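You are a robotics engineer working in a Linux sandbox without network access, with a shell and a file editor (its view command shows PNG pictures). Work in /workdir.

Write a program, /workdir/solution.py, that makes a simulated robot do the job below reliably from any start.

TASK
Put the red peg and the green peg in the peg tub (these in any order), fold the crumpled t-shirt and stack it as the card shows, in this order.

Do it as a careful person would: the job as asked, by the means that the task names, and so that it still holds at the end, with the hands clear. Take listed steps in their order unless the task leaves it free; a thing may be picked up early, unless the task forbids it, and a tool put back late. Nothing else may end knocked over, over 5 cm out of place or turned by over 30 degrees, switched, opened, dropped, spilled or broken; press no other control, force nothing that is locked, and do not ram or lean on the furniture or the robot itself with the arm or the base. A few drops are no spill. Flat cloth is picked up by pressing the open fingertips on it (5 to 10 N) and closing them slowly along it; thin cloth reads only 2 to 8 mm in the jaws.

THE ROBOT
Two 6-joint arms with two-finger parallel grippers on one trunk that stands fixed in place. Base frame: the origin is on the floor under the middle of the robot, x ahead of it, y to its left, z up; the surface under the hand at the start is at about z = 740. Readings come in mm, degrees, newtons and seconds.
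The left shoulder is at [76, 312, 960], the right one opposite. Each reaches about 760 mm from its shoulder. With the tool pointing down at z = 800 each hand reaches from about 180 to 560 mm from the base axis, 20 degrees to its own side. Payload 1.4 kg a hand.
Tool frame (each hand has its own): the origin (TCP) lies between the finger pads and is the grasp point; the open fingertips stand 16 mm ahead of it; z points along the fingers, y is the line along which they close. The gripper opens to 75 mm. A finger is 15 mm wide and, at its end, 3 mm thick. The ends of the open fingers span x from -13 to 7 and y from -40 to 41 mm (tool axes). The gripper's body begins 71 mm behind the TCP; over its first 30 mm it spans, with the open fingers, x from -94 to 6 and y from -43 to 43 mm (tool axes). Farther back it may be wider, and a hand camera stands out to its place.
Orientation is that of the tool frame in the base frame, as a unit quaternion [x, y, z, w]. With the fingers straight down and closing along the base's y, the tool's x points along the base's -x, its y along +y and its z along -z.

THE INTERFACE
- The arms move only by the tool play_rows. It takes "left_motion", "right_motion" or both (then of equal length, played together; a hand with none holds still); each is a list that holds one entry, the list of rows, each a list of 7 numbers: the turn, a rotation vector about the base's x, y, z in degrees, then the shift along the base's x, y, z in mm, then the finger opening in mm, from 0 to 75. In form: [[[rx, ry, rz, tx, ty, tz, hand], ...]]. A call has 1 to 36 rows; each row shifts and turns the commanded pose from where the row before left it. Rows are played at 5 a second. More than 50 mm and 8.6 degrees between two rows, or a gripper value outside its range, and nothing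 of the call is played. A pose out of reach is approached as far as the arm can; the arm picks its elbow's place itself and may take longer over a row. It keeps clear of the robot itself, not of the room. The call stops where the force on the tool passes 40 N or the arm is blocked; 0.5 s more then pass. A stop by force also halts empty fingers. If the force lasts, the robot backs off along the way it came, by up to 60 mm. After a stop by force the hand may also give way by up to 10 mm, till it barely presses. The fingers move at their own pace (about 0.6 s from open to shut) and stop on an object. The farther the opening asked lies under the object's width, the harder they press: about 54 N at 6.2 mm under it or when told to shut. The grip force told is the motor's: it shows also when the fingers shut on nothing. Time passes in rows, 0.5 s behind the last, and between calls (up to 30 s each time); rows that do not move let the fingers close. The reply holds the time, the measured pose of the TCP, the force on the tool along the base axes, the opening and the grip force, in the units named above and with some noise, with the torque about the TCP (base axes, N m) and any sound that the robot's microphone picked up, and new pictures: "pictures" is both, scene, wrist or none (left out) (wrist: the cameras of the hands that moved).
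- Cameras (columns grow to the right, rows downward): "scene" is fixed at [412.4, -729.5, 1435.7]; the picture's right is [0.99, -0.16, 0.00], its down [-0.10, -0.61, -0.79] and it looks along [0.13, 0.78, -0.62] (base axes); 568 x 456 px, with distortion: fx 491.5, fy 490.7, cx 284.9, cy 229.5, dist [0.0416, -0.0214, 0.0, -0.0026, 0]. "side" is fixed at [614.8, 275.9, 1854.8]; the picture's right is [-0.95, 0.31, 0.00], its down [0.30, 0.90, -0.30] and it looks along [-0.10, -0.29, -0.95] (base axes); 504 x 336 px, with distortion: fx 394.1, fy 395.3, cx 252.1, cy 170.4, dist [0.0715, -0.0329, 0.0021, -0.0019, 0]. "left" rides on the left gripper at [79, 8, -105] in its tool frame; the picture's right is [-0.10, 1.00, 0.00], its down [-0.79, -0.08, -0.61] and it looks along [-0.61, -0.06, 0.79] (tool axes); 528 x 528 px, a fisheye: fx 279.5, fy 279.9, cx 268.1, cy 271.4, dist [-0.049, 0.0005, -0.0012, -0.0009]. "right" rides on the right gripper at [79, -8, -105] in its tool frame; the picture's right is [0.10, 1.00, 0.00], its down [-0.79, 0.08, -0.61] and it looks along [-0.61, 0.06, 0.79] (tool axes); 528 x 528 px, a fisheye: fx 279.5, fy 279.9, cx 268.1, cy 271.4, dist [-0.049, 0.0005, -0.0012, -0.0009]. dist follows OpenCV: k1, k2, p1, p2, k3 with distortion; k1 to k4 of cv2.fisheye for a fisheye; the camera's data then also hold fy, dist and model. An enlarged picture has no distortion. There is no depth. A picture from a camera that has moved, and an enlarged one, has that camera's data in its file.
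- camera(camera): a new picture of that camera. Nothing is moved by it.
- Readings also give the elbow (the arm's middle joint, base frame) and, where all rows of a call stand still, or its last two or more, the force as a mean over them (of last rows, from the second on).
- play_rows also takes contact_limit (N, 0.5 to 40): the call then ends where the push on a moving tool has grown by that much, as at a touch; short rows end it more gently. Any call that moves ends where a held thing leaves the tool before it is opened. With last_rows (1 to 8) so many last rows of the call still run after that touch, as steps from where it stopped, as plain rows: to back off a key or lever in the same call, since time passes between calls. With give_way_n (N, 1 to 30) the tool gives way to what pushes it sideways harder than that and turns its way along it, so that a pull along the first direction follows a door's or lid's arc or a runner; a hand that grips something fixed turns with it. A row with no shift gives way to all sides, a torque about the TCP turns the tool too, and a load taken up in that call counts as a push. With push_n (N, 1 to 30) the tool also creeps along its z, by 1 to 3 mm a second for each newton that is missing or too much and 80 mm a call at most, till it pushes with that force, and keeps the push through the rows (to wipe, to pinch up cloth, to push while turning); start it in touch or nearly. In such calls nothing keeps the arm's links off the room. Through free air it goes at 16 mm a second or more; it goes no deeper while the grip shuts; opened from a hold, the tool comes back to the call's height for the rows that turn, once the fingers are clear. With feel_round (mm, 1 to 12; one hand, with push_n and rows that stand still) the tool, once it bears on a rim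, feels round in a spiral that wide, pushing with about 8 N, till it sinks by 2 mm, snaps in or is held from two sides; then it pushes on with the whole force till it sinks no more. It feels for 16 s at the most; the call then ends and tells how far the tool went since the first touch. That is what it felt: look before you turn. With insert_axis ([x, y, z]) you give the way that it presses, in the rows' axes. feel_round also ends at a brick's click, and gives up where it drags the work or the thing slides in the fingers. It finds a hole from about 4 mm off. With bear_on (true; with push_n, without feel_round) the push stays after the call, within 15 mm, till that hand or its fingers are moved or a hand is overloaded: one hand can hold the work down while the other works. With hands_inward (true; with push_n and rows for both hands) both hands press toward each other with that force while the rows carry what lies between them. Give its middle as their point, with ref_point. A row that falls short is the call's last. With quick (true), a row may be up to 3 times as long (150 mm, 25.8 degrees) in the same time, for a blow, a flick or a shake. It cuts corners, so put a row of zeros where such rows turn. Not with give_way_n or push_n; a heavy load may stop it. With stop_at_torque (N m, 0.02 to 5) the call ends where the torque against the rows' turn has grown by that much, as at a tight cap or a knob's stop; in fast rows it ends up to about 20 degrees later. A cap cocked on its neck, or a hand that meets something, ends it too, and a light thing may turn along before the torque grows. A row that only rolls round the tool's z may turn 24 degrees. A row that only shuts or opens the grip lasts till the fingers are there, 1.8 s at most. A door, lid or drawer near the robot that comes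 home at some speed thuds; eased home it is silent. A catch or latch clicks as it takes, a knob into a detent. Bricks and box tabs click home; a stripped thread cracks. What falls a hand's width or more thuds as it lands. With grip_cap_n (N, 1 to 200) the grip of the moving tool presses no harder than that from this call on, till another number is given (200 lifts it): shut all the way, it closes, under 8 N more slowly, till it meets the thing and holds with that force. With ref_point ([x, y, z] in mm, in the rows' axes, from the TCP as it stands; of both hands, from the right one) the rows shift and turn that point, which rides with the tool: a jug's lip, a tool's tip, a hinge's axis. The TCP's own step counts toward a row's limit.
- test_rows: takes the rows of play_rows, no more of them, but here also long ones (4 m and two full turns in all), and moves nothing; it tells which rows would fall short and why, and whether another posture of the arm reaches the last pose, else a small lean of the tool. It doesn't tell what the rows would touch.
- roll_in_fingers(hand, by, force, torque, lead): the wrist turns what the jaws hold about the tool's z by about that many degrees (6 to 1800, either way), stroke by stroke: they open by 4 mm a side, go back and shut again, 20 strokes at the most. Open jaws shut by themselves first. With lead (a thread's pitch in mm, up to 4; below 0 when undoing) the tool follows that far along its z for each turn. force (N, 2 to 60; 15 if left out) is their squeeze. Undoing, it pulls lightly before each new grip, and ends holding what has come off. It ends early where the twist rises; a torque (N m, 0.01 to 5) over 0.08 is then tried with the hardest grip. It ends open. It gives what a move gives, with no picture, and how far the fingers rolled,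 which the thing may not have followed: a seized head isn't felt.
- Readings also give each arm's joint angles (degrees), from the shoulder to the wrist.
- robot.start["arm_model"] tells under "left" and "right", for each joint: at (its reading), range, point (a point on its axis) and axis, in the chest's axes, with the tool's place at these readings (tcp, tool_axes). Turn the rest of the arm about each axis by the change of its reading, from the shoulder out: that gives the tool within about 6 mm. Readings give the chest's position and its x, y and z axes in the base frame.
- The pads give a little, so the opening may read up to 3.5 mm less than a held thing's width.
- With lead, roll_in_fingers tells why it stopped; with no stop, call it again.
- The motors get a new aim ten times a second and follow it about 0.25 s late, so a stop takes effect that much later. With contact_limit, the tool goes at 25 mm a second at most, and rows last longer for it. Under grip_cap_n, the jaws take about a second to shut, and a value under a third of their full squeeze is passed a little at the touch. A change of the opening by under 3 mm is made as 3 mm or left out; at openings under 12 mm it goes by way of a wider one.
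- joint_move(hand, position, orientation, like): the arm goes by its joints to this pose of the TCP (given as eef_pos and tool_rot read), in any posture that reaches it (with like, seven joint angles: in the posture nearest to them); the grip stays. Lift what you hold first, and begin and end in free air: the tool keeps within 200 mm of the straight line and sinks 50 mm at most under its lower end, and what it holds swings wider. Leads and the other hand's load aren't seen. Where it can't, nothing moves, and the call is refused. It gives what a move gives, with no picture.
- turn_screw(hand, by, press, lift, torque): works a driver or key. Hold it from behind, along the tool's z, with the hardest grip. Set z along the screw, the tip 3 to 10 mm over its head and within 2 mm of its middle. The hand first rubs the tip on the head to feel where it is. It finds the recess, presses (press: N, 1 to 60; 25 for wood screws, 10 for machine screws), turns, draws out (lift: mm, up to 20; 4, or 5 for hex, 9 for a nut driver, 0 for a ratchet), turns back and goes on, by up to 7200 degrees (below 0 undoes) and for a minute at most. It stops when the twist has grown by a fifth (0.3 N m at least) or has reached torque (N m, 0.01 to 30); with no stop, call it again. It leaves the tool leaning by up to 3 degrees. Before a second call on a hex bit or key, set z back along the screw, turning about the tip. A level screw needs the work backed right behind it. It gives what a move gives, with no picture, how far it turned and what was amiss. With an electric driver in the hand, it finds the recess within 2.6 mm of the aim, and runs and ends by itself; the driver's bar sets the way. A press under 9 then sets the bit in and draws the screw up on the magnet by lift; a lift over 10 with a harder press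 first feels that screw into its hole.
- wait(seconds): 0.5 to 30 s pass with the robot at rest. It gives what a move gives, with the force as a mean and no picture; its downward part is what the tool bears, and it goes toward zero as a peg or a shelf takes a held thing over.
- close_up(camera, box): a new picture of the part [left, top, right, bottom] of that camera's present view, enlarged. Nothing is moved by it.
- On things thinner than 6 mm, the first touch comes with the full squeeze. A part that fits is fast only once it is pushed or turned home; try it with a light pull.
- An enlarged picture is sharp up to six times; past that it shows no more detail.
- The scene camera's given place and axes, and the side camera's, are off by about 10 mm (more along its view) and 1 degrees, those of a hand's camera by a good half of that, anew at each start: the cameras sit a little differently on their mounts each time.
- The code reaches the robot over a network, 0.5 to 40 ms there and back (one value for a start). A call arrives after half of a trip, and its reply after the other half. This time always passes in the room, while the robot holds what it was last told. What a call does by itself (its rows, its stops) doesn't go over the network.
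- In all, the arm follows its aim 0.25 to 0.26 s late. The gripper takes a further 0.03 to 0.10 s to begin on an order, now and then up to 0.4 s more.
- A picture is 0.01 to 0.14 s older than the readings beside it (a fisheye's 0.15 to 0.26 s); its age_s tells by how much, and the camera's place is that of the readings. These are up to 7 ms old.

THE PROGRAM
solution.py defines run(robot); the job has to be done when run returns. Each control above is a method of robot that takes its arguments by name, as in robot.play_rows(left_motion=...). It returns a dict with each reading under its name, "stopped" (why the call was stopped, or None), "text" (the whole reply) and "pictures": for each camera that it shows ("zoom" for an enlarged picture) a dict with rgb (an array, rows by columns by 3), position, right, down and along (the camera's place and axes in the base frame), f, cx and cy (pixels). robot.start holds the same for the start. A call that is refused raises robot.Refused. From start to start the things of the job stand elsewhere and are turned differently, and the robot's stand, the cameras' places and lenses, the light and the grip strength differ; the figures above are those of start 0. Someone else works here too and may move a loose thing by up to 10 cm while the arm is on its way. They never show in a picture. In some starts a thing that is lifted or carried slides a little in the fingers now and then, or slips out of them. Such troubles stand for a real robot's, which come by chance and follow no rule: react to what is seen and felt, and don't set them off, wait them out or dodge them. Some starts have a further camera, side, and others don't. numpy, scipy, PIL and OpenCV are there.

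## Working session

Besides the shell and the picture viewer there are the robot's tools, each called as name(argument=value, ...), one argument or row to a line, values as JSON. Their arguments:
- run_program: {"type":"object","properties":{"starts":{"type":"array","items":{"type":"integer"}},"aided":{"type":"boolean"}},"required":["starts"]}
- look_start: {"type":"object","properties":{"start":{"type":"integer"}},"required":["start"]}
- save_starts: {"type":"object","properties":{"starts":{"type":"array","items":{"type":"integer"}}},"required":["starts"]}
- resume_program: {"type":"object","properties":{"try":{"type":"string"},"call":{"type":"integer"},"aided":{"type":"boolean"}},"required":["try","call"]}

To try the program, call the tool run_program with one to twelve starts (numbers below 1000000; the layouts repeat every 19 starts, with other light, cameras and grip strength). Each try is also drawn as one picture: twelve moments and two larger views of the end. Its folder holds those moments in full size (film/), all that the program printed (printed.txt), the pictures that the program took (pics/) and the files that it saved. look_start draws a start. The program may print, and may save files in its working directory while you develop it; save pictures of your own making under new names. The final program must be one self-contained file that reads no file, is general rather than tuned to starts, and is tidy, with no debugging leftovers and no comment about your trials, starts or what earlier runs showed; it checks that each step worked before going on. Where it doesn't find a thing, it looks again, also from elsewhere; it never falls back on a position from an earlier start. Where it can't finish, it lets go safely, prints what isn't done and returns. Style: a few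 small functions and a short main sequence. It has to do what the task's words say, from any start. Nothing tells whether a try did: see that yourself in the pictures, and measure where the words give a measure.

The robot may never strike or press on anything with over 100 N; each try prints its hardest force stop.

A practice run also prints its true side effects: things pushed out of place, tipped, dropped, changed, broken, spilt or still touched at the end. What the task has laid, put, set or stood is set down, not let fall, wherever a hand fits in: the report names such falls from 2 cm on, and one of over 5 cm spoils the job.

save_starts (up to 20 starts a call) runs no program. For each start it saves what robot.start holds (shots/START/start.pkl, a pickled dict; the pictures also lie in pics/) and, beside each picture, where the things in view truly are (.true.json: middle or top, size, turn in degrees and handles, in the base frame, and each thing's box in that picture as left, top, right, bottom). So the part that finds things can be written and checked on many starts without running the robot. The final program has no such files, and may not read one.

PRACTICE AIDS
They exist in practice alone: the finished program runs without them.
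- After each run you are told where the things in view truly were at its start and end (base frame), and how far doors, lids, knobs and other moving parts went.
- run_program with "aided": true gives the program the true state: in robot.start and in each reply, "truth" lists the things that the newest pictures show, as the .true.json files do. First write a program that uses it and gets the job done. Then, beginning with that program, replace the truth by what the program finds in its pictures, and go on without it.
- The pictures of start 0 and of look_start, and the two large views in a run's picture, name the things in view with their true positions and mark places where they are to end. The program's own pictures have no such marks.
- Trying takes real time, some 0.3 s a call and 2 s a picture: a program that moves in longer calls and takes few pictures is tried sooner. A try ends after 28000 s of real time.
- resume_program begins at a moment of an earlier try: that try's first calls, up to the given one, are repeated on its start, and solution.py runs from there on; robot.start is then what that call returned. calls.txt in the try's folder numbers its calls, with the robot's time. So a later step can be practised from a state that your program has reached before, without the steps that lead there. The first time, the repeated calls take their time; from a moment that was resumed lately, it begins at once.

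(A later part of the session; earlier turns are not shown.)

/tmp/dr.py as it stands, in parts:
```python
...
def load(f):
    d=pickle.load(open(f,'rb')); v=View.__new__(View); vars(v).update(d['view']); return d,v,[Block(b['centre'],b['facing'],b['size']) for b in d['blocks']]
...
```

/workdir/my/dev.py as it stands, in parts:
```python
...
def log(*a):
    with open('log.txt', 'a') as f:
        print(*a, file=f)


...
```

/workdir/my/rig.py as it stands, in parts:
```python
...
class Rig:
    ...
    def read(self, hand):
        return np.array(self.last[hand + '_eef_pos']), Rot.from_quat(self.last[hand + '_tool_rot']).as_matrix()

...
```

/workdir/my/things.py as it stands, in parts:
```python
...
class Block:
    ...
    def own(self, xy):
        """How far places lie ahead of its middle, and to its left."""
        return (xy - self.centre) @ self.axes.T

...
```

View /workdir/my/a.png

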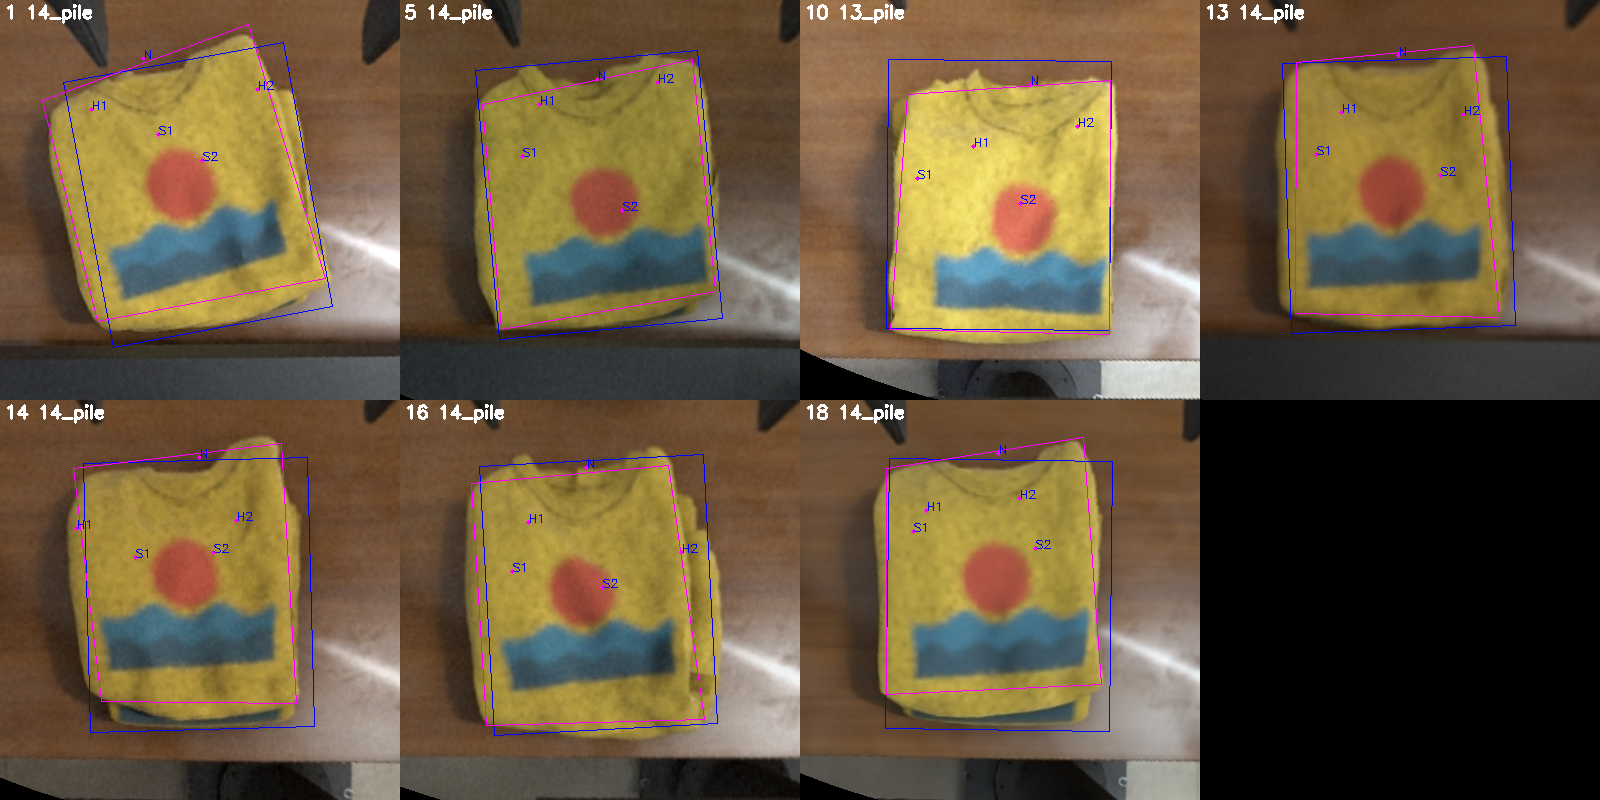

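```bash
cd /workdir; cat > my/score.py <<'E'
"""score.py RUN starts: final truth in the frame of the pile's top shirt"""
import sys,glob,ast,numpy as np,cv2
for s in sys.argv[2].split(','):
    L=[l for l in open(f'/workdir/runs/{sys.argv[1]}_start{s}/log.txt') if l.startswith('[{')]
    if not L: continue
    a,b=L[-1].split('}] [{'); t=ast.literal_eval(a+'}]')[0]; p=max(ast.literal_eval('[{'+b),key=lambda q:q['centre'][2])
    f=np.radians(p['yaw']+90); A=np.array([[np.cos(f),np.sin(f)],[-np.sin(f),np.cos(f)]]); own=lambda q:((np.array(q)[...,:2]-p['centre'][:2])@A.T).round().astype(int)
    c=own(t['corners']); print(s,'corners',c.tolist(),'dev',(c-np.sign(c)*(114.5,94.5)).round().astype(int).tolist(),'neck',own(t['neck']),t['neck'][2],'top',t['top_z'],'open',t['lies_open'],'own',own(t['own_corners']).tolist())
E
python3 my/score.py 051 1,5,10,13,14,16,18; python3 - <<'E'
from PIL import Image
import glob
ims=[]
for s in (1,5,10,13,14,16,18):
    f=sorted(glob.glob(f'/workdir/runs/051_start{s}/film/*'))
    print(f[-3:],Image.open(f[-1]).size)
E
```

```text
1 corners [[97, 113], [-96, 96], [-91, -101], [133, -70]] dev [[-18, 18], [18, 2], [24, -6], [18, 24]] neck [118  23] 764.0 top 813.0 open 0.32 own [[82, 73], [77, -69], [53, 20], [25, -13]]
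5 corners [[86, 91], [-105, 92], [-89, -93], [109, -90]] dev [[-28, -4], [10, -2], [26, 2], [-6, 4]] neck [99 -9] 783.0 top 815.0 open 0.28 own [[82, 43], [92, -59], [39, 61], [-14, -20]]
10 corners [[85, 74], [-114, 88], [-119, -98], [97, -99]] dev [[-30, -20], [0, -6], [-4, -4], [-18, -4]] neck [ 94 -31] 783.0 top 821.0 open 0.28 own [[41, 18], [58, -71], [14, 65], [-7, -22]]
13 corners [[115, 84], [-97, 89], [-104, -84], [128, -66]] dev [[0, -10], [18, -6], [10, 10], [14, 28]] neck [120  -2] 771.0 top 814.0 open 0.29 own [[73, 47], [69, -57], [37, 68], [17, -36]]
14 corners [[114, 106], [-85, 85], [-89, -80], [132, -71]] dev [[0, 12], [30, -10], [26, 14], [18, 24]] neck [121  -1] 755.0 top 815.0 open 0.29 own [[63, 104], [67, -32], [37, 54], [41, -12]]
16 corners [[102, 103], [-105, 101], [-110, -84], [108, -66]] dev [[-12, 8], [10, 6], [4, 10], [-6, 28]] neck [109   4] 787.0 top 828.0 open 0.32 own [[66, 56], [33, -73], [25, 72], [7, -4]]
18 corners [[107, 97], [-85, 94], [-73, -89], [136, -70]] dev [[-8, 2], [30, 0], [42, 6], [22, 24]] neck [122   2] 761.0 top 816.0 open 0.28 own [[72, 62], [83, -17], [54, 73], [42, -31]]
['/workdir/runs/051_start1/film/09_227s.png', '/workdir/runs/051_start1/film/10_243s.png', '/workdir/runs/051_start1/film/11_266s.png'] (640, 400)
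['/workdir/runs/051_start5/film/09_220s.png', '/workdir/runs/051_start5/film/10_238s.png', '/workdir/runs/051_start5/film/11_262s.png'] (640, 400)
['/workdir/runs/051_start10/film/09_202s.png', '/workdir/runs/051_start10/film/10_217s.png', '/workdir/runs/051_start10/film/11_240s.png'] (640, 400)
['/workdir/runs/051_start13/film/09_218s.png', '/workdir/runs/051_start13/film/10_234s.png', '/workdir/runs/051_start13/film/11_257s.png'] (640, 400)
['/workdir/runs/051_start14/film/09_221s.png', '/workdir/runs/051_start14/film/10_240s.png', '/workdir/runs/051_start14/film/11_263s.png'] (640, 400)
['/workdir/runs/051_start16/film/09_225s.png', '/workdir/runs/051_start16/film/10_242s.png', '/workdir/runs/051_start16/film/11_265s.png'] (640, 400)
['/workdir/runs/051_start18/film/09_208s.png', '/workdir/runs/051_start18/film/10_226s.png', '/workdir/runs/051_start18/film/11_249s.png'] (640, 400)
```

View /workdir/runs/051_start14/film.png

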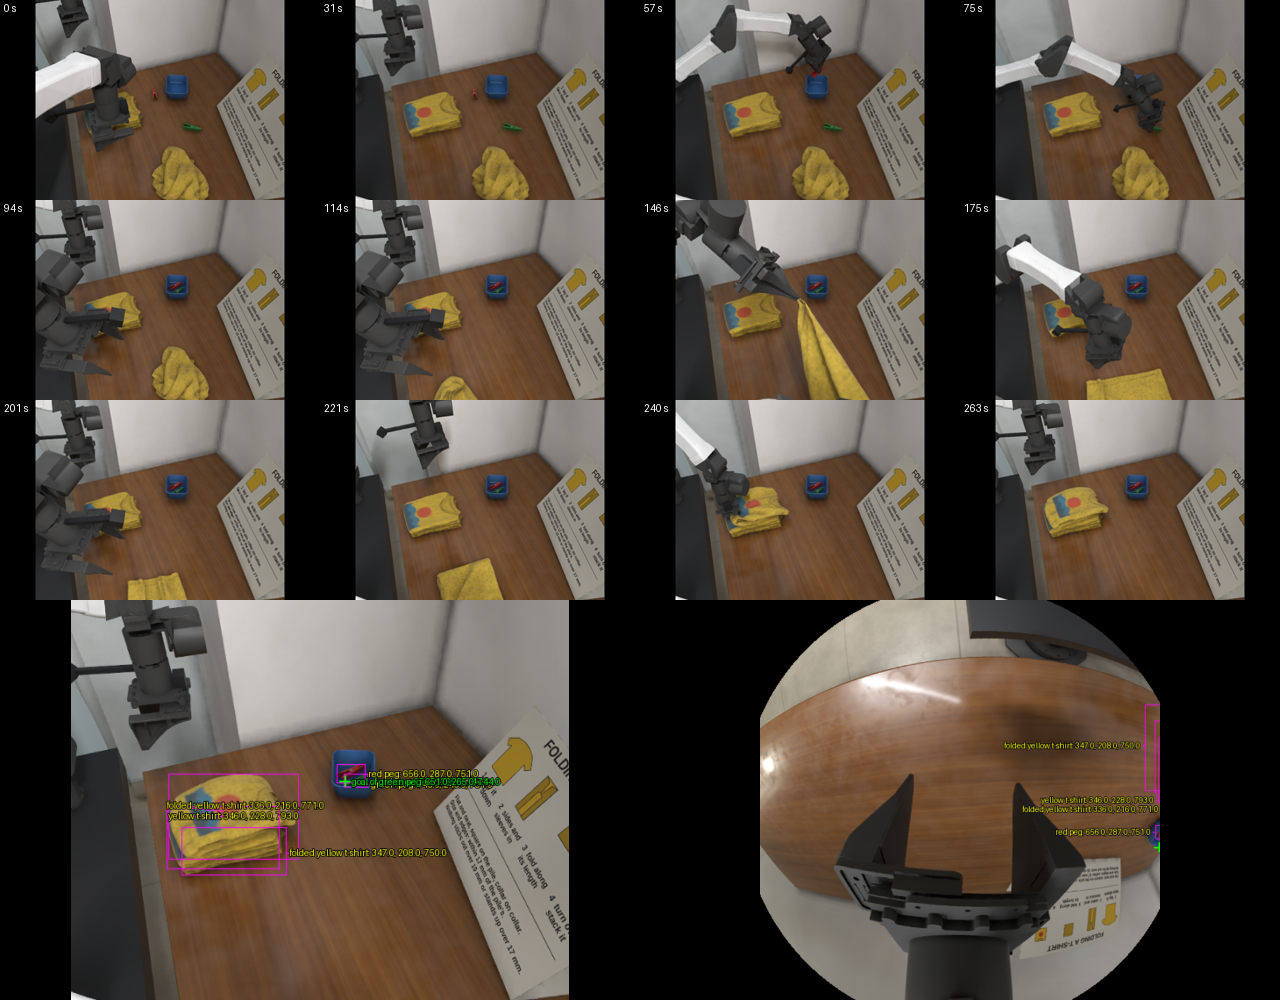

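```bash
cd /workdir; cat > my/pairs.py <<'E'
import sys,glob,re
# files of diagonal looks and the looks after them
out=[]
for s in sys.argv[2].split(','):
    d=f'/workdir/runs/{sys.argv[1]}_start{s}'; k=None; ks=[]; L=open(d+'/log.txt').read().split('\n')
    for l in L:
        if m:=re.match(r'## (\d+) look',l): 
            k=int(m[1])
            if ks and len(ks[-1])==1: ks[-1].append(k)
        if l.startswith('turn'): ks.append([k])
    out+=[f'{d}/k{k:02d}_look.pkl' for p in ks if len(p)==2 for k in p]
print(*out)
E
H=3 G="(150,-700),(690,-60)" python3 my/show.py 1.7 4 $(python3 my/pairs.py 051 2,7,15,17)
```

```text
(no output)
```

View /workdir/my/a.png

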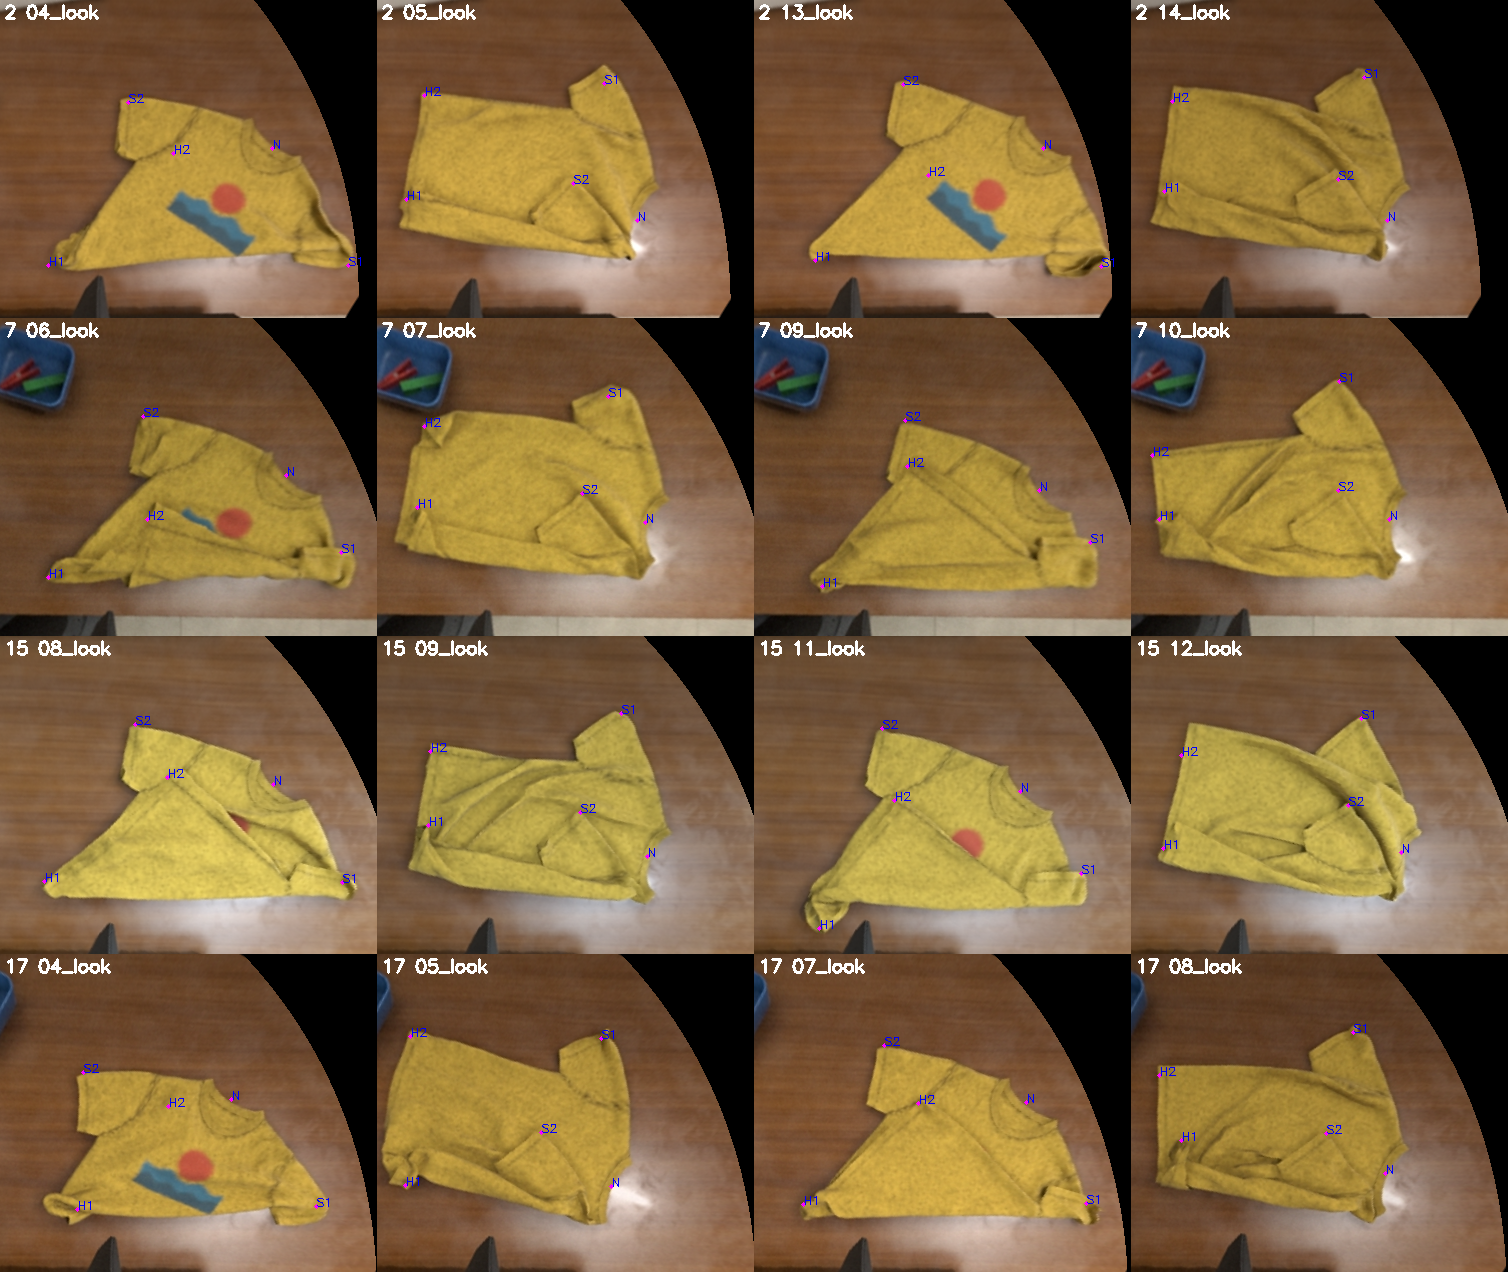

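```bash
cd /workdir; H=3 G="(150,-700),(690,-60)" python3 my/show.py 1.7 4 $(python3 my/pairs.py 051 1,5,6,10,13,14,16,18); for s in 2 7 15 17 1 5 6 10 13 14 16 18; do echo "== $s"; grep -B14 -A3 "^turn" runs/051_start$s/log.txt | grep -E "^(pinch|stretch|turn|--)" | sed 's/array//g; s/  */ /g' | cut -c1-150; done
```

```text
== 2
pinch {'left': ([ 250.3, -155.7, 740. , 12.7, -5. , 0. , 36. ]), 'right': ([ 491.3, -433. , 740. , 52.9, 0. , 0. , 36. ])}
stretch 347 2 [-1. 1. -3.] [-3. 2. -4.]
stretch 372 4 [ 2. -3. 2.] [-4. 1. -5.]
stretch 397 10 [ 2. -2. 1.] [1. 1. 3.]
turn (([ 248., -148.]), ([ 0.3, -1. ])) [ 497.6 -438. ] 388
--
pinch {'left': ([ 257.1, -162.1, 740. , 33.1, 0. , 0. , 36. ]), 'right': ([ 498.5, -464. , 740. , 39.5, 0. , 0. , 36. ])}
pinch {'right': ([ 494.2, -459.9, 740. , 39.8, 0. , 0. , 48. ])}
stretch 361 4 [-6. 5. -6.] [-0. 0. -1.]
stretch 386 10 [-2. 2. -4.] [-7. 3. -9.]
turn (([ 252., -156.]), ([ 0.6, -0.8])) [ 504.3 -469.6] 376
== 7
pinch {'left': ([ 249.4, -147.2, 740. , 33. , 0. , 0. , 36. ]), 'right': ([ 478.7, -464. , 740. , 38.6, 0. , 0. , 36. ])}
stretch 371 4 [ 5. -6. 6.] [ 3. -1. 2.]
stretch 396 7 [-1. -1. 0.] [-6. 4. -7.]
stretch 421 15 [-0. -2. -0.] [ 6. -1. 6.]
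turn (([ 246., -140.]), ([ 0.4, -0.9])) [ 484.3 -469.7] 399
--
pinch {'left': ([ 247. , -163.9, 740. , 21.9, -5. , 0. , 36. ]), 'right': ([ 463.4, -463.5, 740. , 37.9, 0. , 0. , 36. ])}
stretch 350 7 [ 7. -7. 6.] [-6. 2. -9.]
stretch 375 5 [ 1. 0. -0.] [-5. 4. -7.]
stretch 400 7 [-1. -1. -2.] [ 6. -2. 6.]
stretch 425 17 [-2. -1. -2.] [-0. 2. 0.]
turn (([ 246., -156.]), ([ 0.1, -1. ])) [ 468.8 -469.4] 397
== 15
pinch {'left': ([ 260.2, -139.7, 740. , 14.5, 0. , 0. , 36. ]), 'right': ([ 492.4, -448.1, 740. , 41.1, 0. , 0. , 36. ])}
stretch 366 2 [-3. 3. -4.] [ 3. -0. 2.]
stretch 391 4 [-7. 6. -9.] [-4. 4. -6.]
stretch 416 9 [ 1. -2. 0.] [ 3. -1. 4.]
turn (([ 258., -132.]), ([ 0.3, -1. ])) [ 498.3 -453.6] 408
--
pinch {'left': ([ 212.4, -153.6, 740. , 28.6, -20. , 0. , 36. ]), 'right': ([ 480.7, -432. , 740. , 42.6, 0. , 0. , 36. ])}
stretch 367 4 [-3. 3. -5.] [-0. 2. -1.]
stretch 392 6 [-1. 0. -1.] [-2. 2. -2.]
stretch 417 7 [-0. -1. -0.] [-1. 1. 2.]
stretch 442 18 [ 0. -1. -1.] [-4. 6. -6.]
turn (([ 210., -146.]), ([ 0.3, -1. ])) [ 486.5 -437.5] 412
== 17
pinch {'left': ([ 271.4, -141.6, 740. , -24.4, 0. , 0. , 36. ]), 'right': ([ 475.1, -358.7, 740. , 52. , 0. , 0. , 36. ])}
pinch {'right': ([ 470. , -355.6, 740. , 52.3, 0. , 0. , 48. ])}
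stretch 272 4 [ 4. -8. 5.] [-6. 1. -8.]
stretch 297 4 [-4. 3. -6.] [-6. 3. -8.]
stretch 322 9 [ 0. -1. -1.] [-3. 2. -4.]
turn (([ 274., -134.]), ([-0.3, -0.9])) [ 481.9 -362.9] 314
--
pinch {'left': ([ 248.5, -148.6, 740. , 32.8, 0. , 0. , 36. ]), 'right': ([ 486.4, -429.9, 740. , 43.1, 0. , 0. , 36. ])}
stretch 348 3 [-6. 3. -7.] [-3. 1. -4.]
stretch 373 7 [ 1. -2. -1.] [ 5. -3. 6.]
stretch 398 16 [-2. 1. -3.] [-7. 6. -8.]
turn (([ 244., -142.]), ([ 0.6, -0.8])) [ 492.5 -435. ] 373
--
pinch {'left': ([ 250.3, -148.8, 740. , 33. , 0. , 0. , 36. ]), 'right': ([ 494. , -440.4, 740. , 42.1, 0. , 0. , 36. ])}
stretch 360 2 [-8. 6. -8.] [-0. 1. -0.]
stretch 385 5 [-1. 0. -2.] [-3. 3. -3.]
stretch 410 11 [-1. -1. -1.] [ 6. -0. 7.]
turn (([ 246., -142.]), ([ 0.5, -0.8])) [ 500.1 -445.6] 396
== 1
pinch {'left': ([ 268.6, -154.6, 740. , 34.6, 0. , 0. , 36. ]), 'right': ([ 542.1, -428.5, 740. , 45.1, 0. , 0. , 36. ])}
stretch 367 4 [-7. 6. -7.] [ 3. -2. 3.]
stretch 392 13 [-2. 0. -2.] [-4. 5. -5.]
turn (([ 264., -148.]), ([ 0.6, -0.8])) [ 548.3 -433.7] 375
== 5
pinch {'left': ([ 251.7, -147.8, 740. , 13.2, -5. , 0. , 36. ]), 'right': ([ 515.4, -411.5, 740. , 46.2, 0. , 0. , 36. ])}
stretch 353 3 [-3. 2. -5.] [ 6. -1. 7.]
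stretch 378 5 [-2. 1. -2.] [ 7. -2. 6.]
stretch 403 8 [-2. 2. -3.] [-3. 1. -3.]
stretch 428 17 [ 0. -1. -1.] [-2. 4. -3.]
turn (([ 250., -140.]), ([ 0.2, -1. ])) [ 521.9 -416.2] 402
== 6
pinch {'left': ([ 260.1, -137.7, 740. , 14.6, 0. , 0. , 36. ]), 'right': ([ 518.8, -437.8, 740. , 43.3, 0. , 0. , 36. ])}
pinch {'left': ([ 261.6, -143.5, 740. , 14.4, 0. , 0. , 48. ]), 'right': ([ 514.3, -433.8, 740. , 43.6, 0. , 0. , 48. ])}
stretch 365 5 [-2. 0. -1.] [-0. 1. -4.]
stretch 390 9 [-2. 1. -3.] [2. 1. 0.]
turn (([ 258., -130.]), ([ 0.3, -1. ])) [ 524.8 -443.1] 382
== 10
pinch {'left': ([ 268.2, -153.8, 740. , -5.4, 0. , 0. , 36. ]), 'right': ([ 500.1, -370.3, 740. , 60.9, 0. , 0. , 36. ])}
stretch 297 5 [-1. 2. -3.] [-5. 2. -9.]
stretch 322 3 [ 0. -2. -0.] [-5. 2. -7.]
stretch 347 4 [ 1. -2. 1.] [-5. 3. -7.]
stretch 372 12 [ 1. -3. 0.] [4. 1. 5.]
turn (([ 270., -146.]), ([-0.2, -1. ])) [ 507. -374.3] 356
== 13
pinch {'left': ([ 258. , -150.9, 740. , 23.7, 0. , 0. , 36. ]), 'right': ([ 535.9, -428.9, 740. , 44.8, 0. , 0. , 36. ])}
stretch 373 4 [-7. 6. -8.] [-3. 1. -5.]
stretch 398 8 [-3. 3. -4.] [-7. 6. -8.]
stretch 423 19 [ 5. -6. 5.] [4. 2. 5.]
turn (([ 254., -144.]), ([ 0.5, -0.9])) [ 542.1 -433.8] 389
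== 14
pinch {'left': ([ 268.8, -149.5, 740. , 14.9, 0. , 0. , 36. ]), 'right': ([ 524.4, -450.2, 740. , 42.1, 0. , 0. , 36. ])}
stretch 375 5 [ 2. -4. 3.] [-5. 3. -8.]
stretch 400 7 [ 2. -3. 1.] [-2. 2. -3.]
stretch 425 17 [-1. 1. -3.] [-7. 7. -9.]
turn (([ 266., -142.]), ([ 0.3, -0.9])) [ 530.2 -455.7] 398
== 16
pinch {'left': ([ 259.9, -158. , 740. , 13.6, 0. , 0. , 36. ]), 'right': ([ 483.5, -459.2, 740. , 39.4, 0. , 0. , 36. ])}
stretch 355 5 [ 4. -5. 4.] [-3. 2. -5.]
stretch 380 6 [-1. -1. -0.] [-5. 3. -6.]
stretch 405 13 [-2. 1. -4.] [-5. 5. -6.]
turn (([ 260., -150.]), ([-0., -1.])) [ 489.1 -464.9] 387
== 18
pinch {'left': ([ 260.1, -136. , 740. , -15.4, 0. , 0. , 36. ]), 'right': ([ 521.5, -408.5, 740. , 46.8, 0. , 0. , 36. ])}
stretch 358 4 [ 2. -3. 3.] [ 4. -2. 5.]
stretch 383 3 [ 1. -2. 2.] [-6. 4. -8.]
stretch 408 8 [ 2. -2. 2.] [-6. 5. -7.]
stretch 433 24 [-5. 5. -8.] [2. 2. 3.]
turn (([ 260., -128.]), ([ 0., -1.])) [ 528. -413.2] 389
```

View /workdir/my/a.png

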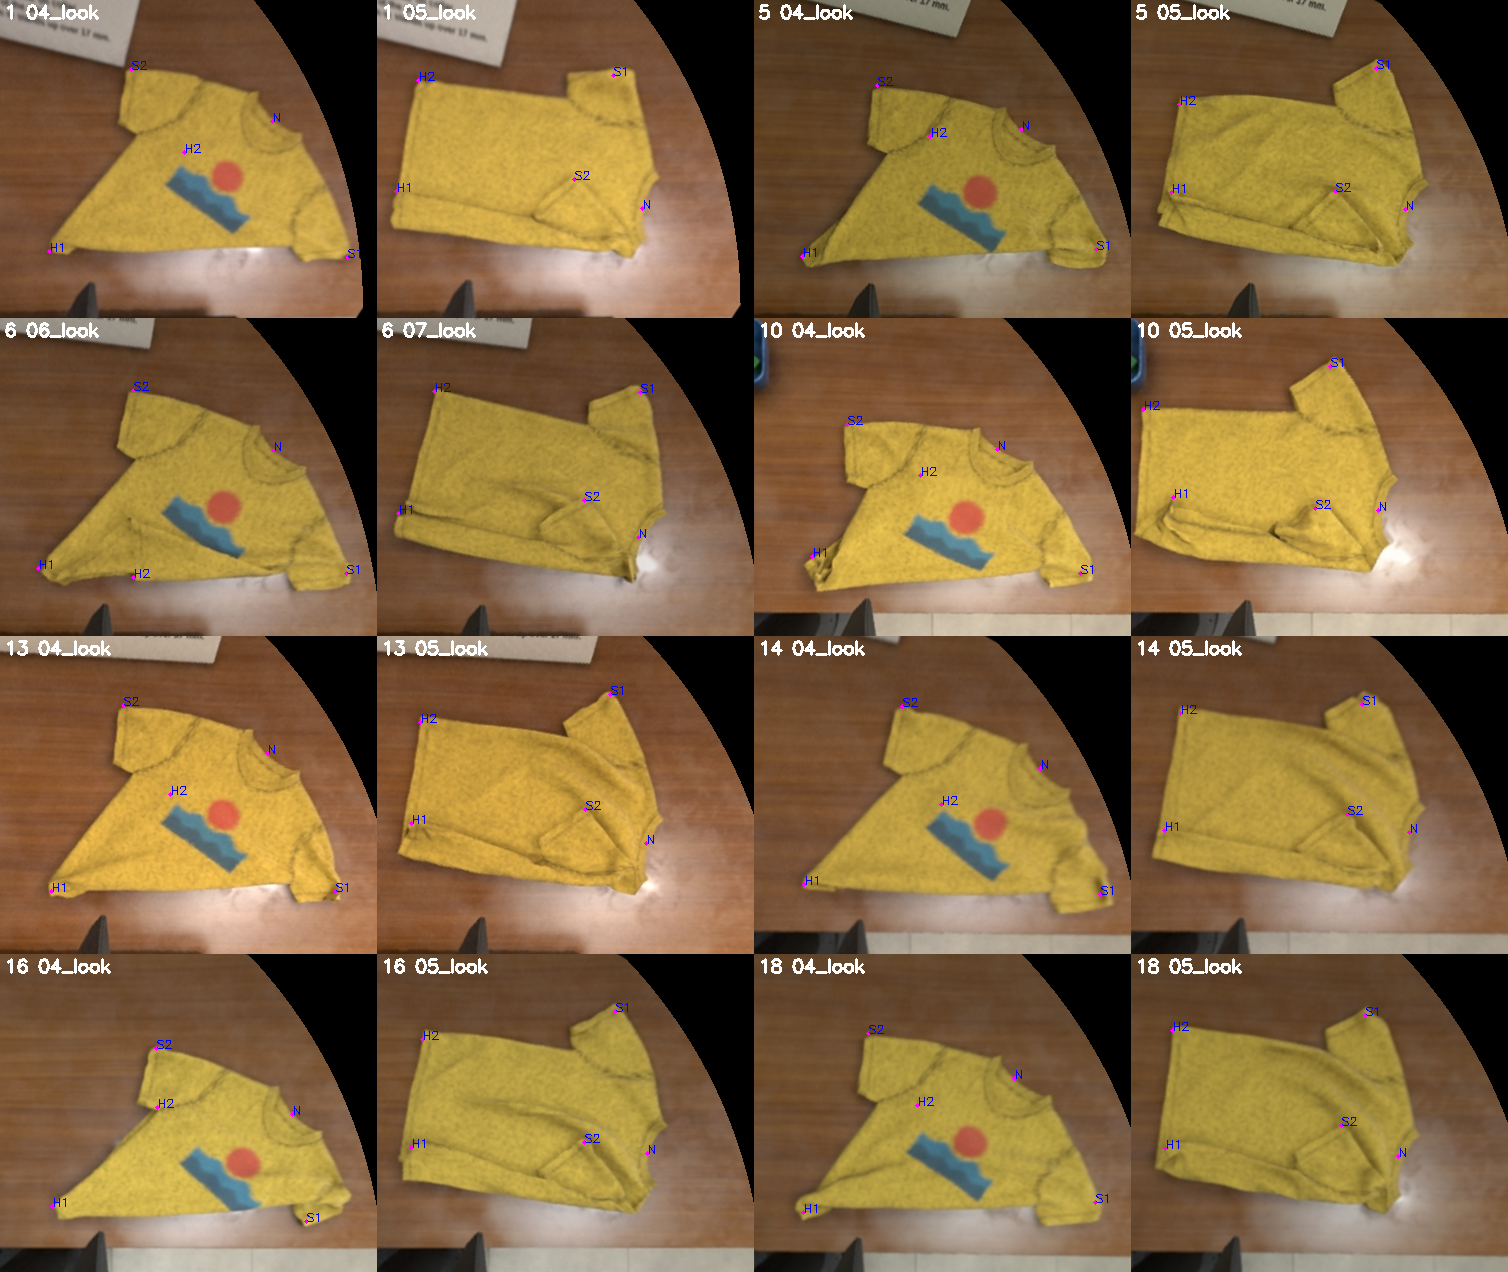

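```bash
cd /workdir; H=3 G="(230,-620),(560,40)" python3 my/show.py 1.75 4 $(for s in 1 5 6 10 13 14 16 18; do ls runs/051_start$s/k*strip.pkl | tail -1; ls runs/051_start$s/k*packet.pkl | tail -1; done); for s in 1 5 6 10 13 14 16 18; do echo "== $s"; grep -E "^(near|far|strip|packet|half)" runs/051_start$s/log.txt | sed 's/np.float64//g' | cut -c1-260; done
```

```text
== 1
near [[-98, -95, -94, -94, -94, -92, -90, -85, -83, -78], [155, 160, 160, 162, 163, 163, 210, 218, 231, 192]] [[-2, -2, -4, 0, 0, 0, 0, 0, -1, 0, 0, 1], [283, 416, 428, 422, 419, 419, 422, 432, 428, 419, 412, 404]]
far {'left': (-83.14382470301713), 'right': (102.85617529698287)} 227
strip [[-91, -91, -92, -93, -94, -92, -90, -85, -82, -76], [68, 157, 151, 138, 121, 104, 99, 105, 109, 109]] right 150 51
strip [[-96, -95, -93, -93, -94, -92, -90, -85, -81, -74], [95, 97, 97, 97, 99, 98, 102, 105, 109, 109]] left -93 3
strip [[-96, -95, -93, -93, -94, -92, -90, -85, -81, -74], [95, 97, 97, 97, 99, 98, 102, 105, 109, 109]]
half {'left': array([-75.3,  20.8]), 'right': array([89.5,  7.8])} [ 10.4 165.4] [ 365.8 -312.4  -99.1] [389.  -78.9 -97.5] 0.063 7 178
packet [404.4 -68.9] [ 393.  -179.   -95.7] 0.096 205 [[-105, -109, -108, -105, -100, -95, -94, -77], [101, 103, 101, 100, 98, 95, 86, 79]] [[104, 101, 99, 99, 100, 101], [317, 321, 316, 320, 330, 317]]
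== 5
near [[-85, -93, -96, -99, -102, -100, -99, -98, -99, -101], [146, 153, 159, 162, 163, 162, 201, 230, 242, 192]] [[24, -8, -14, -9, -8, -7, -7, -1, -2, 0, 0, 0], [409, 417, 421, 411, 412, 417, 429, 441, 427, 421, 414, 408]]
far {'left': (-99.32859075170582), 'right': (86.67140924829418)} 247
strip [[-85, -93, -97, -101, -102, -102, -101, -100, -99, -94], [106, 140, 133, 120, 100, 89, 90, 91, 91, 92]] right 140 40
strip [[-83, -92, -96, -99, -102, -102, -101, -98, -99, -93], [73, 86, 91, 93, 94, 91, 92, 91, 92, 92]] left -77 -8
strip [[-83, -92, -96, -99, -102, -102, -101, -98, -99, -93], [73, 86, 91, 93, 94, 91, 92, 91, 92, 92]]
half {'left': array([-68.7,  10.2]), 'right': array([53.8,  8.8])} [ 40.1 182.1] [ 357.8 -337.   -96.9] [387.9 -96.7 -95.4] 0.100 5 181
packet [385.8 -87.9] [ 380.  -188.5  -92.2] 0.171 207 [[-94, -102, -103, -102, -101, -100, -95, 19], [40, 109, 110, 105, 104, 99, 96, 71]] [[101, 102, 101, 107, 114, 119], [301, 308, 305, 315, 336, 317]]
== 6
near [[-103, -104, -104, -101, -97, -94, -87, -81, -74, -69], [158, 158, 160, 162, 163, 164, 208, 235, 249, 187]] [[-7, -7, 0, 2, 1, 0, 0, 0, 0, 1, 0, 0], [270, 408, 408, 401, 402, 407, 416, 431, 423, 418, 410, 403]]
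far {'left': (-74.83079011479781), 'right': (106.0)} 253
strip [[-105, -105, -104, -101, -99, -97, -93, -89, -86, -81], [131, 127, 124, 118, 112, 109, 108, 111, 111, 113]] right 130 15
strip [[-103, -103, -102, -99, -98, -96, -93, -89, -86, -81], [99, 104, 105, 106, 108, 109, 110, 111, 112, 112]] left -103 -5
strip [[-72, -82, -89, -93, -94, -94, -92, -90, -87, -83], [99, 104, 105, 106, 108, 110, 110, 112, 112, 113]]
half {'left': array([-56.8,   7.6]), 'right': array([93.5,  8.9])} [-18.6 182.4] [ 361.6 -327.1 -105.2] [ 385.5 -105.3  -97.7] 0.092 -6 180
packet [399.5 -96.8] [ 388.9 -199.1 -101.5] 0.131 218 [[-119, -119, -116, -113, -108, -102, -94, -76], [100, 105, 104, 104, 104, 104, 97, 79]] [[102, 100, 100, 100, 100, 101], [318, 327, 313, 316, 332, 321]]
== 10
near [[-68, -83, -91, -95, -95, -97, -97, -97, -98, -100], [158, 158, 158, 159, 161, 161, 215, 245, 245, 189]] [[71, 14, -2, 0, 0, 0, -1, 0, 0, 1, 0, 0], [407, 416, 427, 418, 415, 418, 423, 436, 431, 422, 413, 406]]
far {'left': (-98.81171125617958), 'right': (87.18828874382042)} 259
strip [[-68, -81, -91, -95, -97, -97, -97, -96, -96, -94], [93, 90, 88, 84, 84, 85, 83, 83, 81, 79]] right 95 5
strip [[-68, -81, -91, -95, -97, -97, -97, -96, -96, -94], [93, 90, 88, 84, 84, 85, 83, 83, 81, 79]] left -59 0
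strip [[-68, -81, -91, -95, -97, -97, -97, -96, -96, -94], [93, 90, 88, 84, 84, 85, 83, 83, 81, 79]]
half {'left': array([-54.9,  15.9]), 'right': array([88.1, 10.8])} [ 18.  129.2] [ 369.3 -286.2  -93.1] [379.2 -81.4 -95.2] 0.098 -23 178
packet [373.4 -68.7] [ 362.3 -182.2  -93.8] 0.164 181 [[-89, -93, -93, -91, -89, -83, -81, -47], [93, 95, 92, 89, 86, 86, 85, 84]] [[107, 107, 107, 103, 103, 107], [305, 319, 318, 312, 317, 326]]
== 13
near [[-83, -85, -87, -89, -88, -88, -86, -85, -79, -83], [158, 158, 160, 163, 163, 163, 206, 243, 226, 165]] [[65, 0, 2, 1, 0, 1, 2, 3, 4, 3, 2, 2], [256, 415, 423, 415, 415, 419, 425, 433, 422, 415, 405, 396]]
far {'left': (-82.83458910168025), 'right': (103.16541089831975)} 242
strip [[-78, -83, -84, -88, -84, -83, -80, -75, -67, -62], [144, 137, 129, 119, 105, 96, 100, 101, 101, 101]] right 144 23
strip [[-77, -82, -84, -88, -84, -82, -79, -75, -67, -62], [91, 91, 91, 95, 92, 98, 100, 101, 101, 101]] left -72 1
strip [[-77, -82, -84, -88, -84, -82, -79, -75, -67, -62], [91, 91, 91, 95, 92, 98, 100, 101, 101, 101]]
half {'left': array([-64. ,  16.1]), 'right': array([84.3, 12.6])} [  9.9 174.3] [ 363.7 -320.9  -99. ] [363.9 -73.8 -95.5] 0.083 7 177
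packet [382.1 -62.1] [ 369.2 -178.5  -89.8] 0.129 185 [[-94, -96, -95, -91, -89, -85, -79, -61], [91, 97, 94, 92, 90, 82, 78, 74]] [[106, 102, 100, 98, 100, 102], [310, 324, 314, 318, 332, 318]]
== 14
near [[-105, -107, -109, -106, -104, -101, -98, -95, -95, -90], [159, 159, 159, 161, 162, 162, 204, 234, 222, 174]] [[-5, -3, -1, -2, -1, -2, -1, 0, 1, 0, 0, 0], [411, 422, 434, 426, 423, 423, 428, 438, 428, 422, 413, 406]]
far {'left': (-95.83827856856232), 'right': (90.16172143143768)} 232
strip [[-101, -106, -108, -106, -104, -101, -99, -95, -93, -87], [66, 141, 129, 118, 102, 86, 84, 88, 90, 89]] right 142 35
strip [[-102, -105, -107, -104, -103, -101, -99, -95, -93, -87], [78, 81, 82, 83, 84, 85, 84, 84, 90, 87]] left -96 -5
strip [[-102, -105, -107, -104, -103, -101, -99, -95, -93, -87], [78, 81, 82, 83, 84, 85, 84, 84, 90, 87]]
half {'left': array([-87.9,  14.7]), 'right': array([71.1,  8.7])} [ 11.3 176.9] [ 378.7 -328.7  -99.4] [390.  -90.7 -96.5] 0.071 6 180
packet [388.8 -80.2] [ 377.8 -182.   -94.6] 0.079 188 [[-98, -98, -96, -95, -91, -88, -86, -65], [96, 98, 96, 93, 91, 90, 84, 84]] [[104, 101, 99, 99, 98, 100], [313, 330, 322, 322, 331, 325]]
== 16
near [[-106, -103, -103, -104, -100, -99, -98, -97, -94, -92], [154, 157, 161, 163, 162, 163, 211, 242, 238, 192]] [[7, -2, -1, -1, -2, -2, -2, -2, 0, 1, 2, 2], [415, 422, 430, 432, 418, 417, 422, 431, 436, 425, 415, 409]]
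far {'left': (-94.90011897216813), 'right': (91.09988102783187)} 250
strip [[-104, -102, -103, -104, -100, -99, -98, -95, -92, -88], [71, 155, 147, 128, 102, 79, 84, 86, 89, 87]] right 154 54
strip [[-103, -102, -102, -102, -98, -97, -97, -95, -92, -89], [79, 80, 82, 84, 85, 84, 85, 87, 89, 87]] left -102 7
strip [[-103, -102, -102, -102, -98, -97, -97, -95, -92, -89], [79, 80, 82, 84, 85, 84, 85, 87, 89, 87]]
half {'left': array([-89.5,   8.4]), 'right': array([70.9,  2.1])} [ 13.5 163.8] [ 374.5 -322.   -99.9] [385.2 -92.7 -96.5] 0.096 7 180
packet [384.  -82.7] [ 377.6 -185.9  -90.6] 0.094 200 [[-100, -100, -102, -101, -97, -97, -94, -58], [99, 105, 101, 98, 98, 98, 79, 75]] [[101, 101, 101, 100, 100, 100], [309, 327, 315, 319, 330, 320]]
== 18
near [[-92, -100, -99, -102, -102, -98, -100, -95, -92, -95], [159, 160, 162, 163, 163, 162, 202, 233, 229, 181]] [[4, 3, 2, 2, 0, 0, 0, 0, -1, -1, -2, -4], [410, 421, 416, 415, 417, 423, 434, 436, 427, 419, 412, 402]]
far {'left': (-94.24723486841312), 'right': (91.75276513158688)} 239
strip [[-91, -98, -99, -102, -102, -99, -100, -97, -95, -91], [74, 155, 138, 118, 96, 80, 83, 85, 86, 85]] right 158 48
strip [[-88, -96, -97, -100, -102, -99, -100, -97, -95, -91], [82, 83, 83, 82, 85, 84, 83, 83, 86, 86]] left -81 2
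strip [[-88, -96, -97, -100, -102, -99, -100, -97, -95, -91], [82, 83, 83, 82, 85, 84, 83, 83, 86, 86]]
half {'left': array([-75.1,  16.3]), 'right': array([74. ,  9.3])} [  3.2 172.5] [ 378.3 -321.8  -99.7] [367.1 -90.2 -91.5] 0.068 -4 181
packet [363.  -81.1] [ 363.5 -186.7  -92.3] 0.104 182 [[-99, -98, -95, -94, -95, -87, -80, -61], [88, 91, 86, 88, 89, 88, 87, 82]] [[99, 97, 98, 97, 100, 101], [309, 328, 317, 319, 330, 325]]
```

View /workdir/my/a.png

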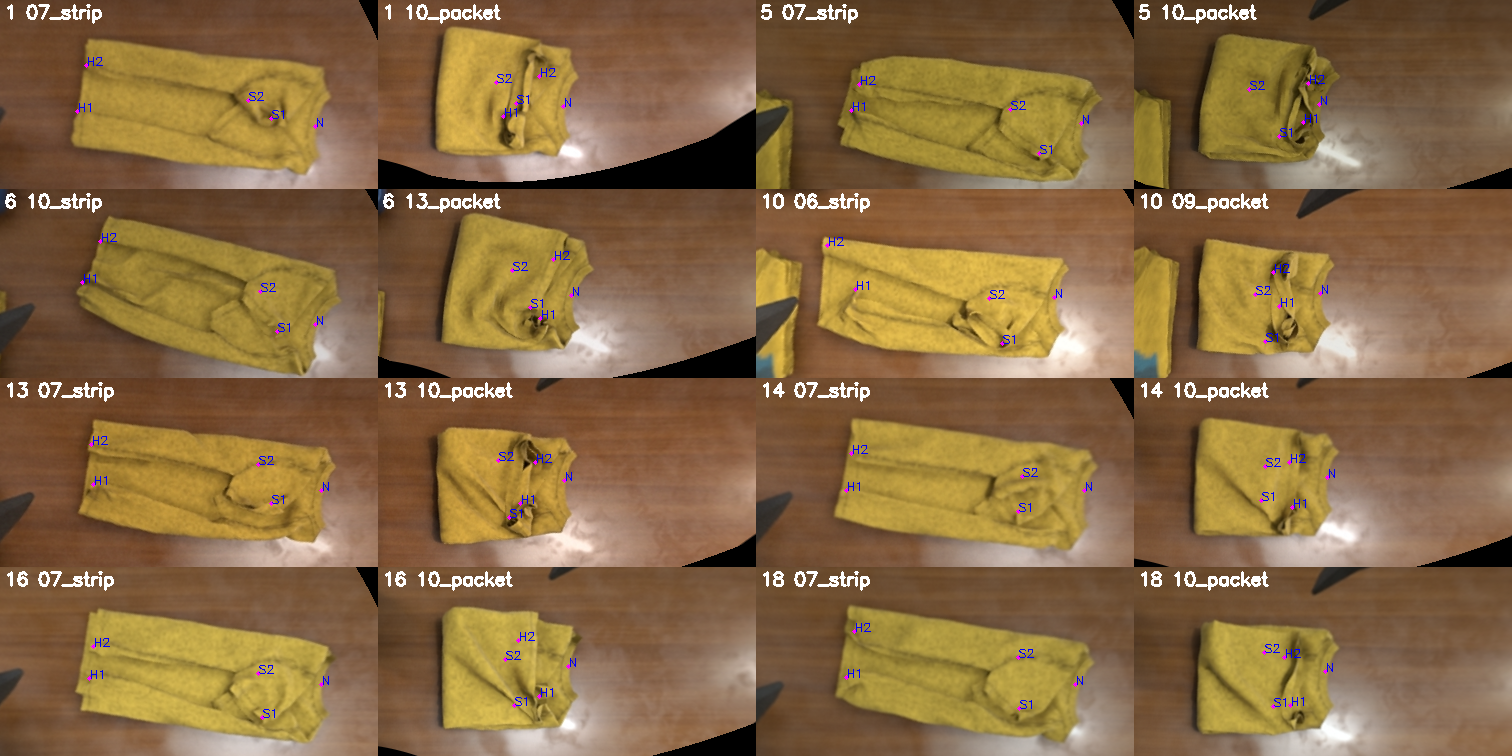

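```bash
cd /workdir; cat > my/fin.py <<'E'
"""fin.py RUN starts tags: crops of scene pictures about the pile"""
import sys,glob,json,pickle,numpy as np,cv2
from PIL import Image, ImageDraw
run=sys.argv[1]; tags=sys.argv[3].split(','); ims=[]
for s in sys.argv[2].split(','):
    d=f'/workdir/runs/{run}_start{s}'
    c=pickle.load(open(sorted(glob.glob(d+'/k*_pile.pkl'))[-1],'rb'))['blocks'][0]['centre']
    last=sorted(glob.glob(d+'/pics/*_scene.png'))[-1]
    js=sorted(glob.glob(d+'/pics/*_scene.json')) or glob.glob(f'/workdir/shots/{s}/pics/*_scene.json')
    j=json.load(open(js[-1])); p=np.r_[c+(30,0),800]-j['position']; z=p@j['along']
    u,v=j['cx']+j['f']*(p@j['right'])/z, j['cy']+j['f']*(p@j['down'])/z; r=j['f']*230/z
    for t in tags:
        f=last if t=='end' else sorted(glob.glob(d+f'/p[0-9]*_{t}.png'))[-1]
        im=Image.open(f).crop((u-r,v-r*.85,u+r,v+r*.65)).resize((400,300),Image.LANCZOS); ImageDraw.Draw(im).text((4,4),s+' '+t); ims.append(im)
c=int(sys.argv[4]) if len(sys.argv)>4 else 4
o=Image.new('RGB',(400*c,300*((len(ims)+c-1)//c)))
for i,m in enumerate(ims): o.paste(m,(400*(i%c),300*(i//c)))
o.save('/workdir/my/a.png')
E
python3 my/fin.py 051 1,5,10,13,14,16,18 far,end
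```

```text
(no output)
```

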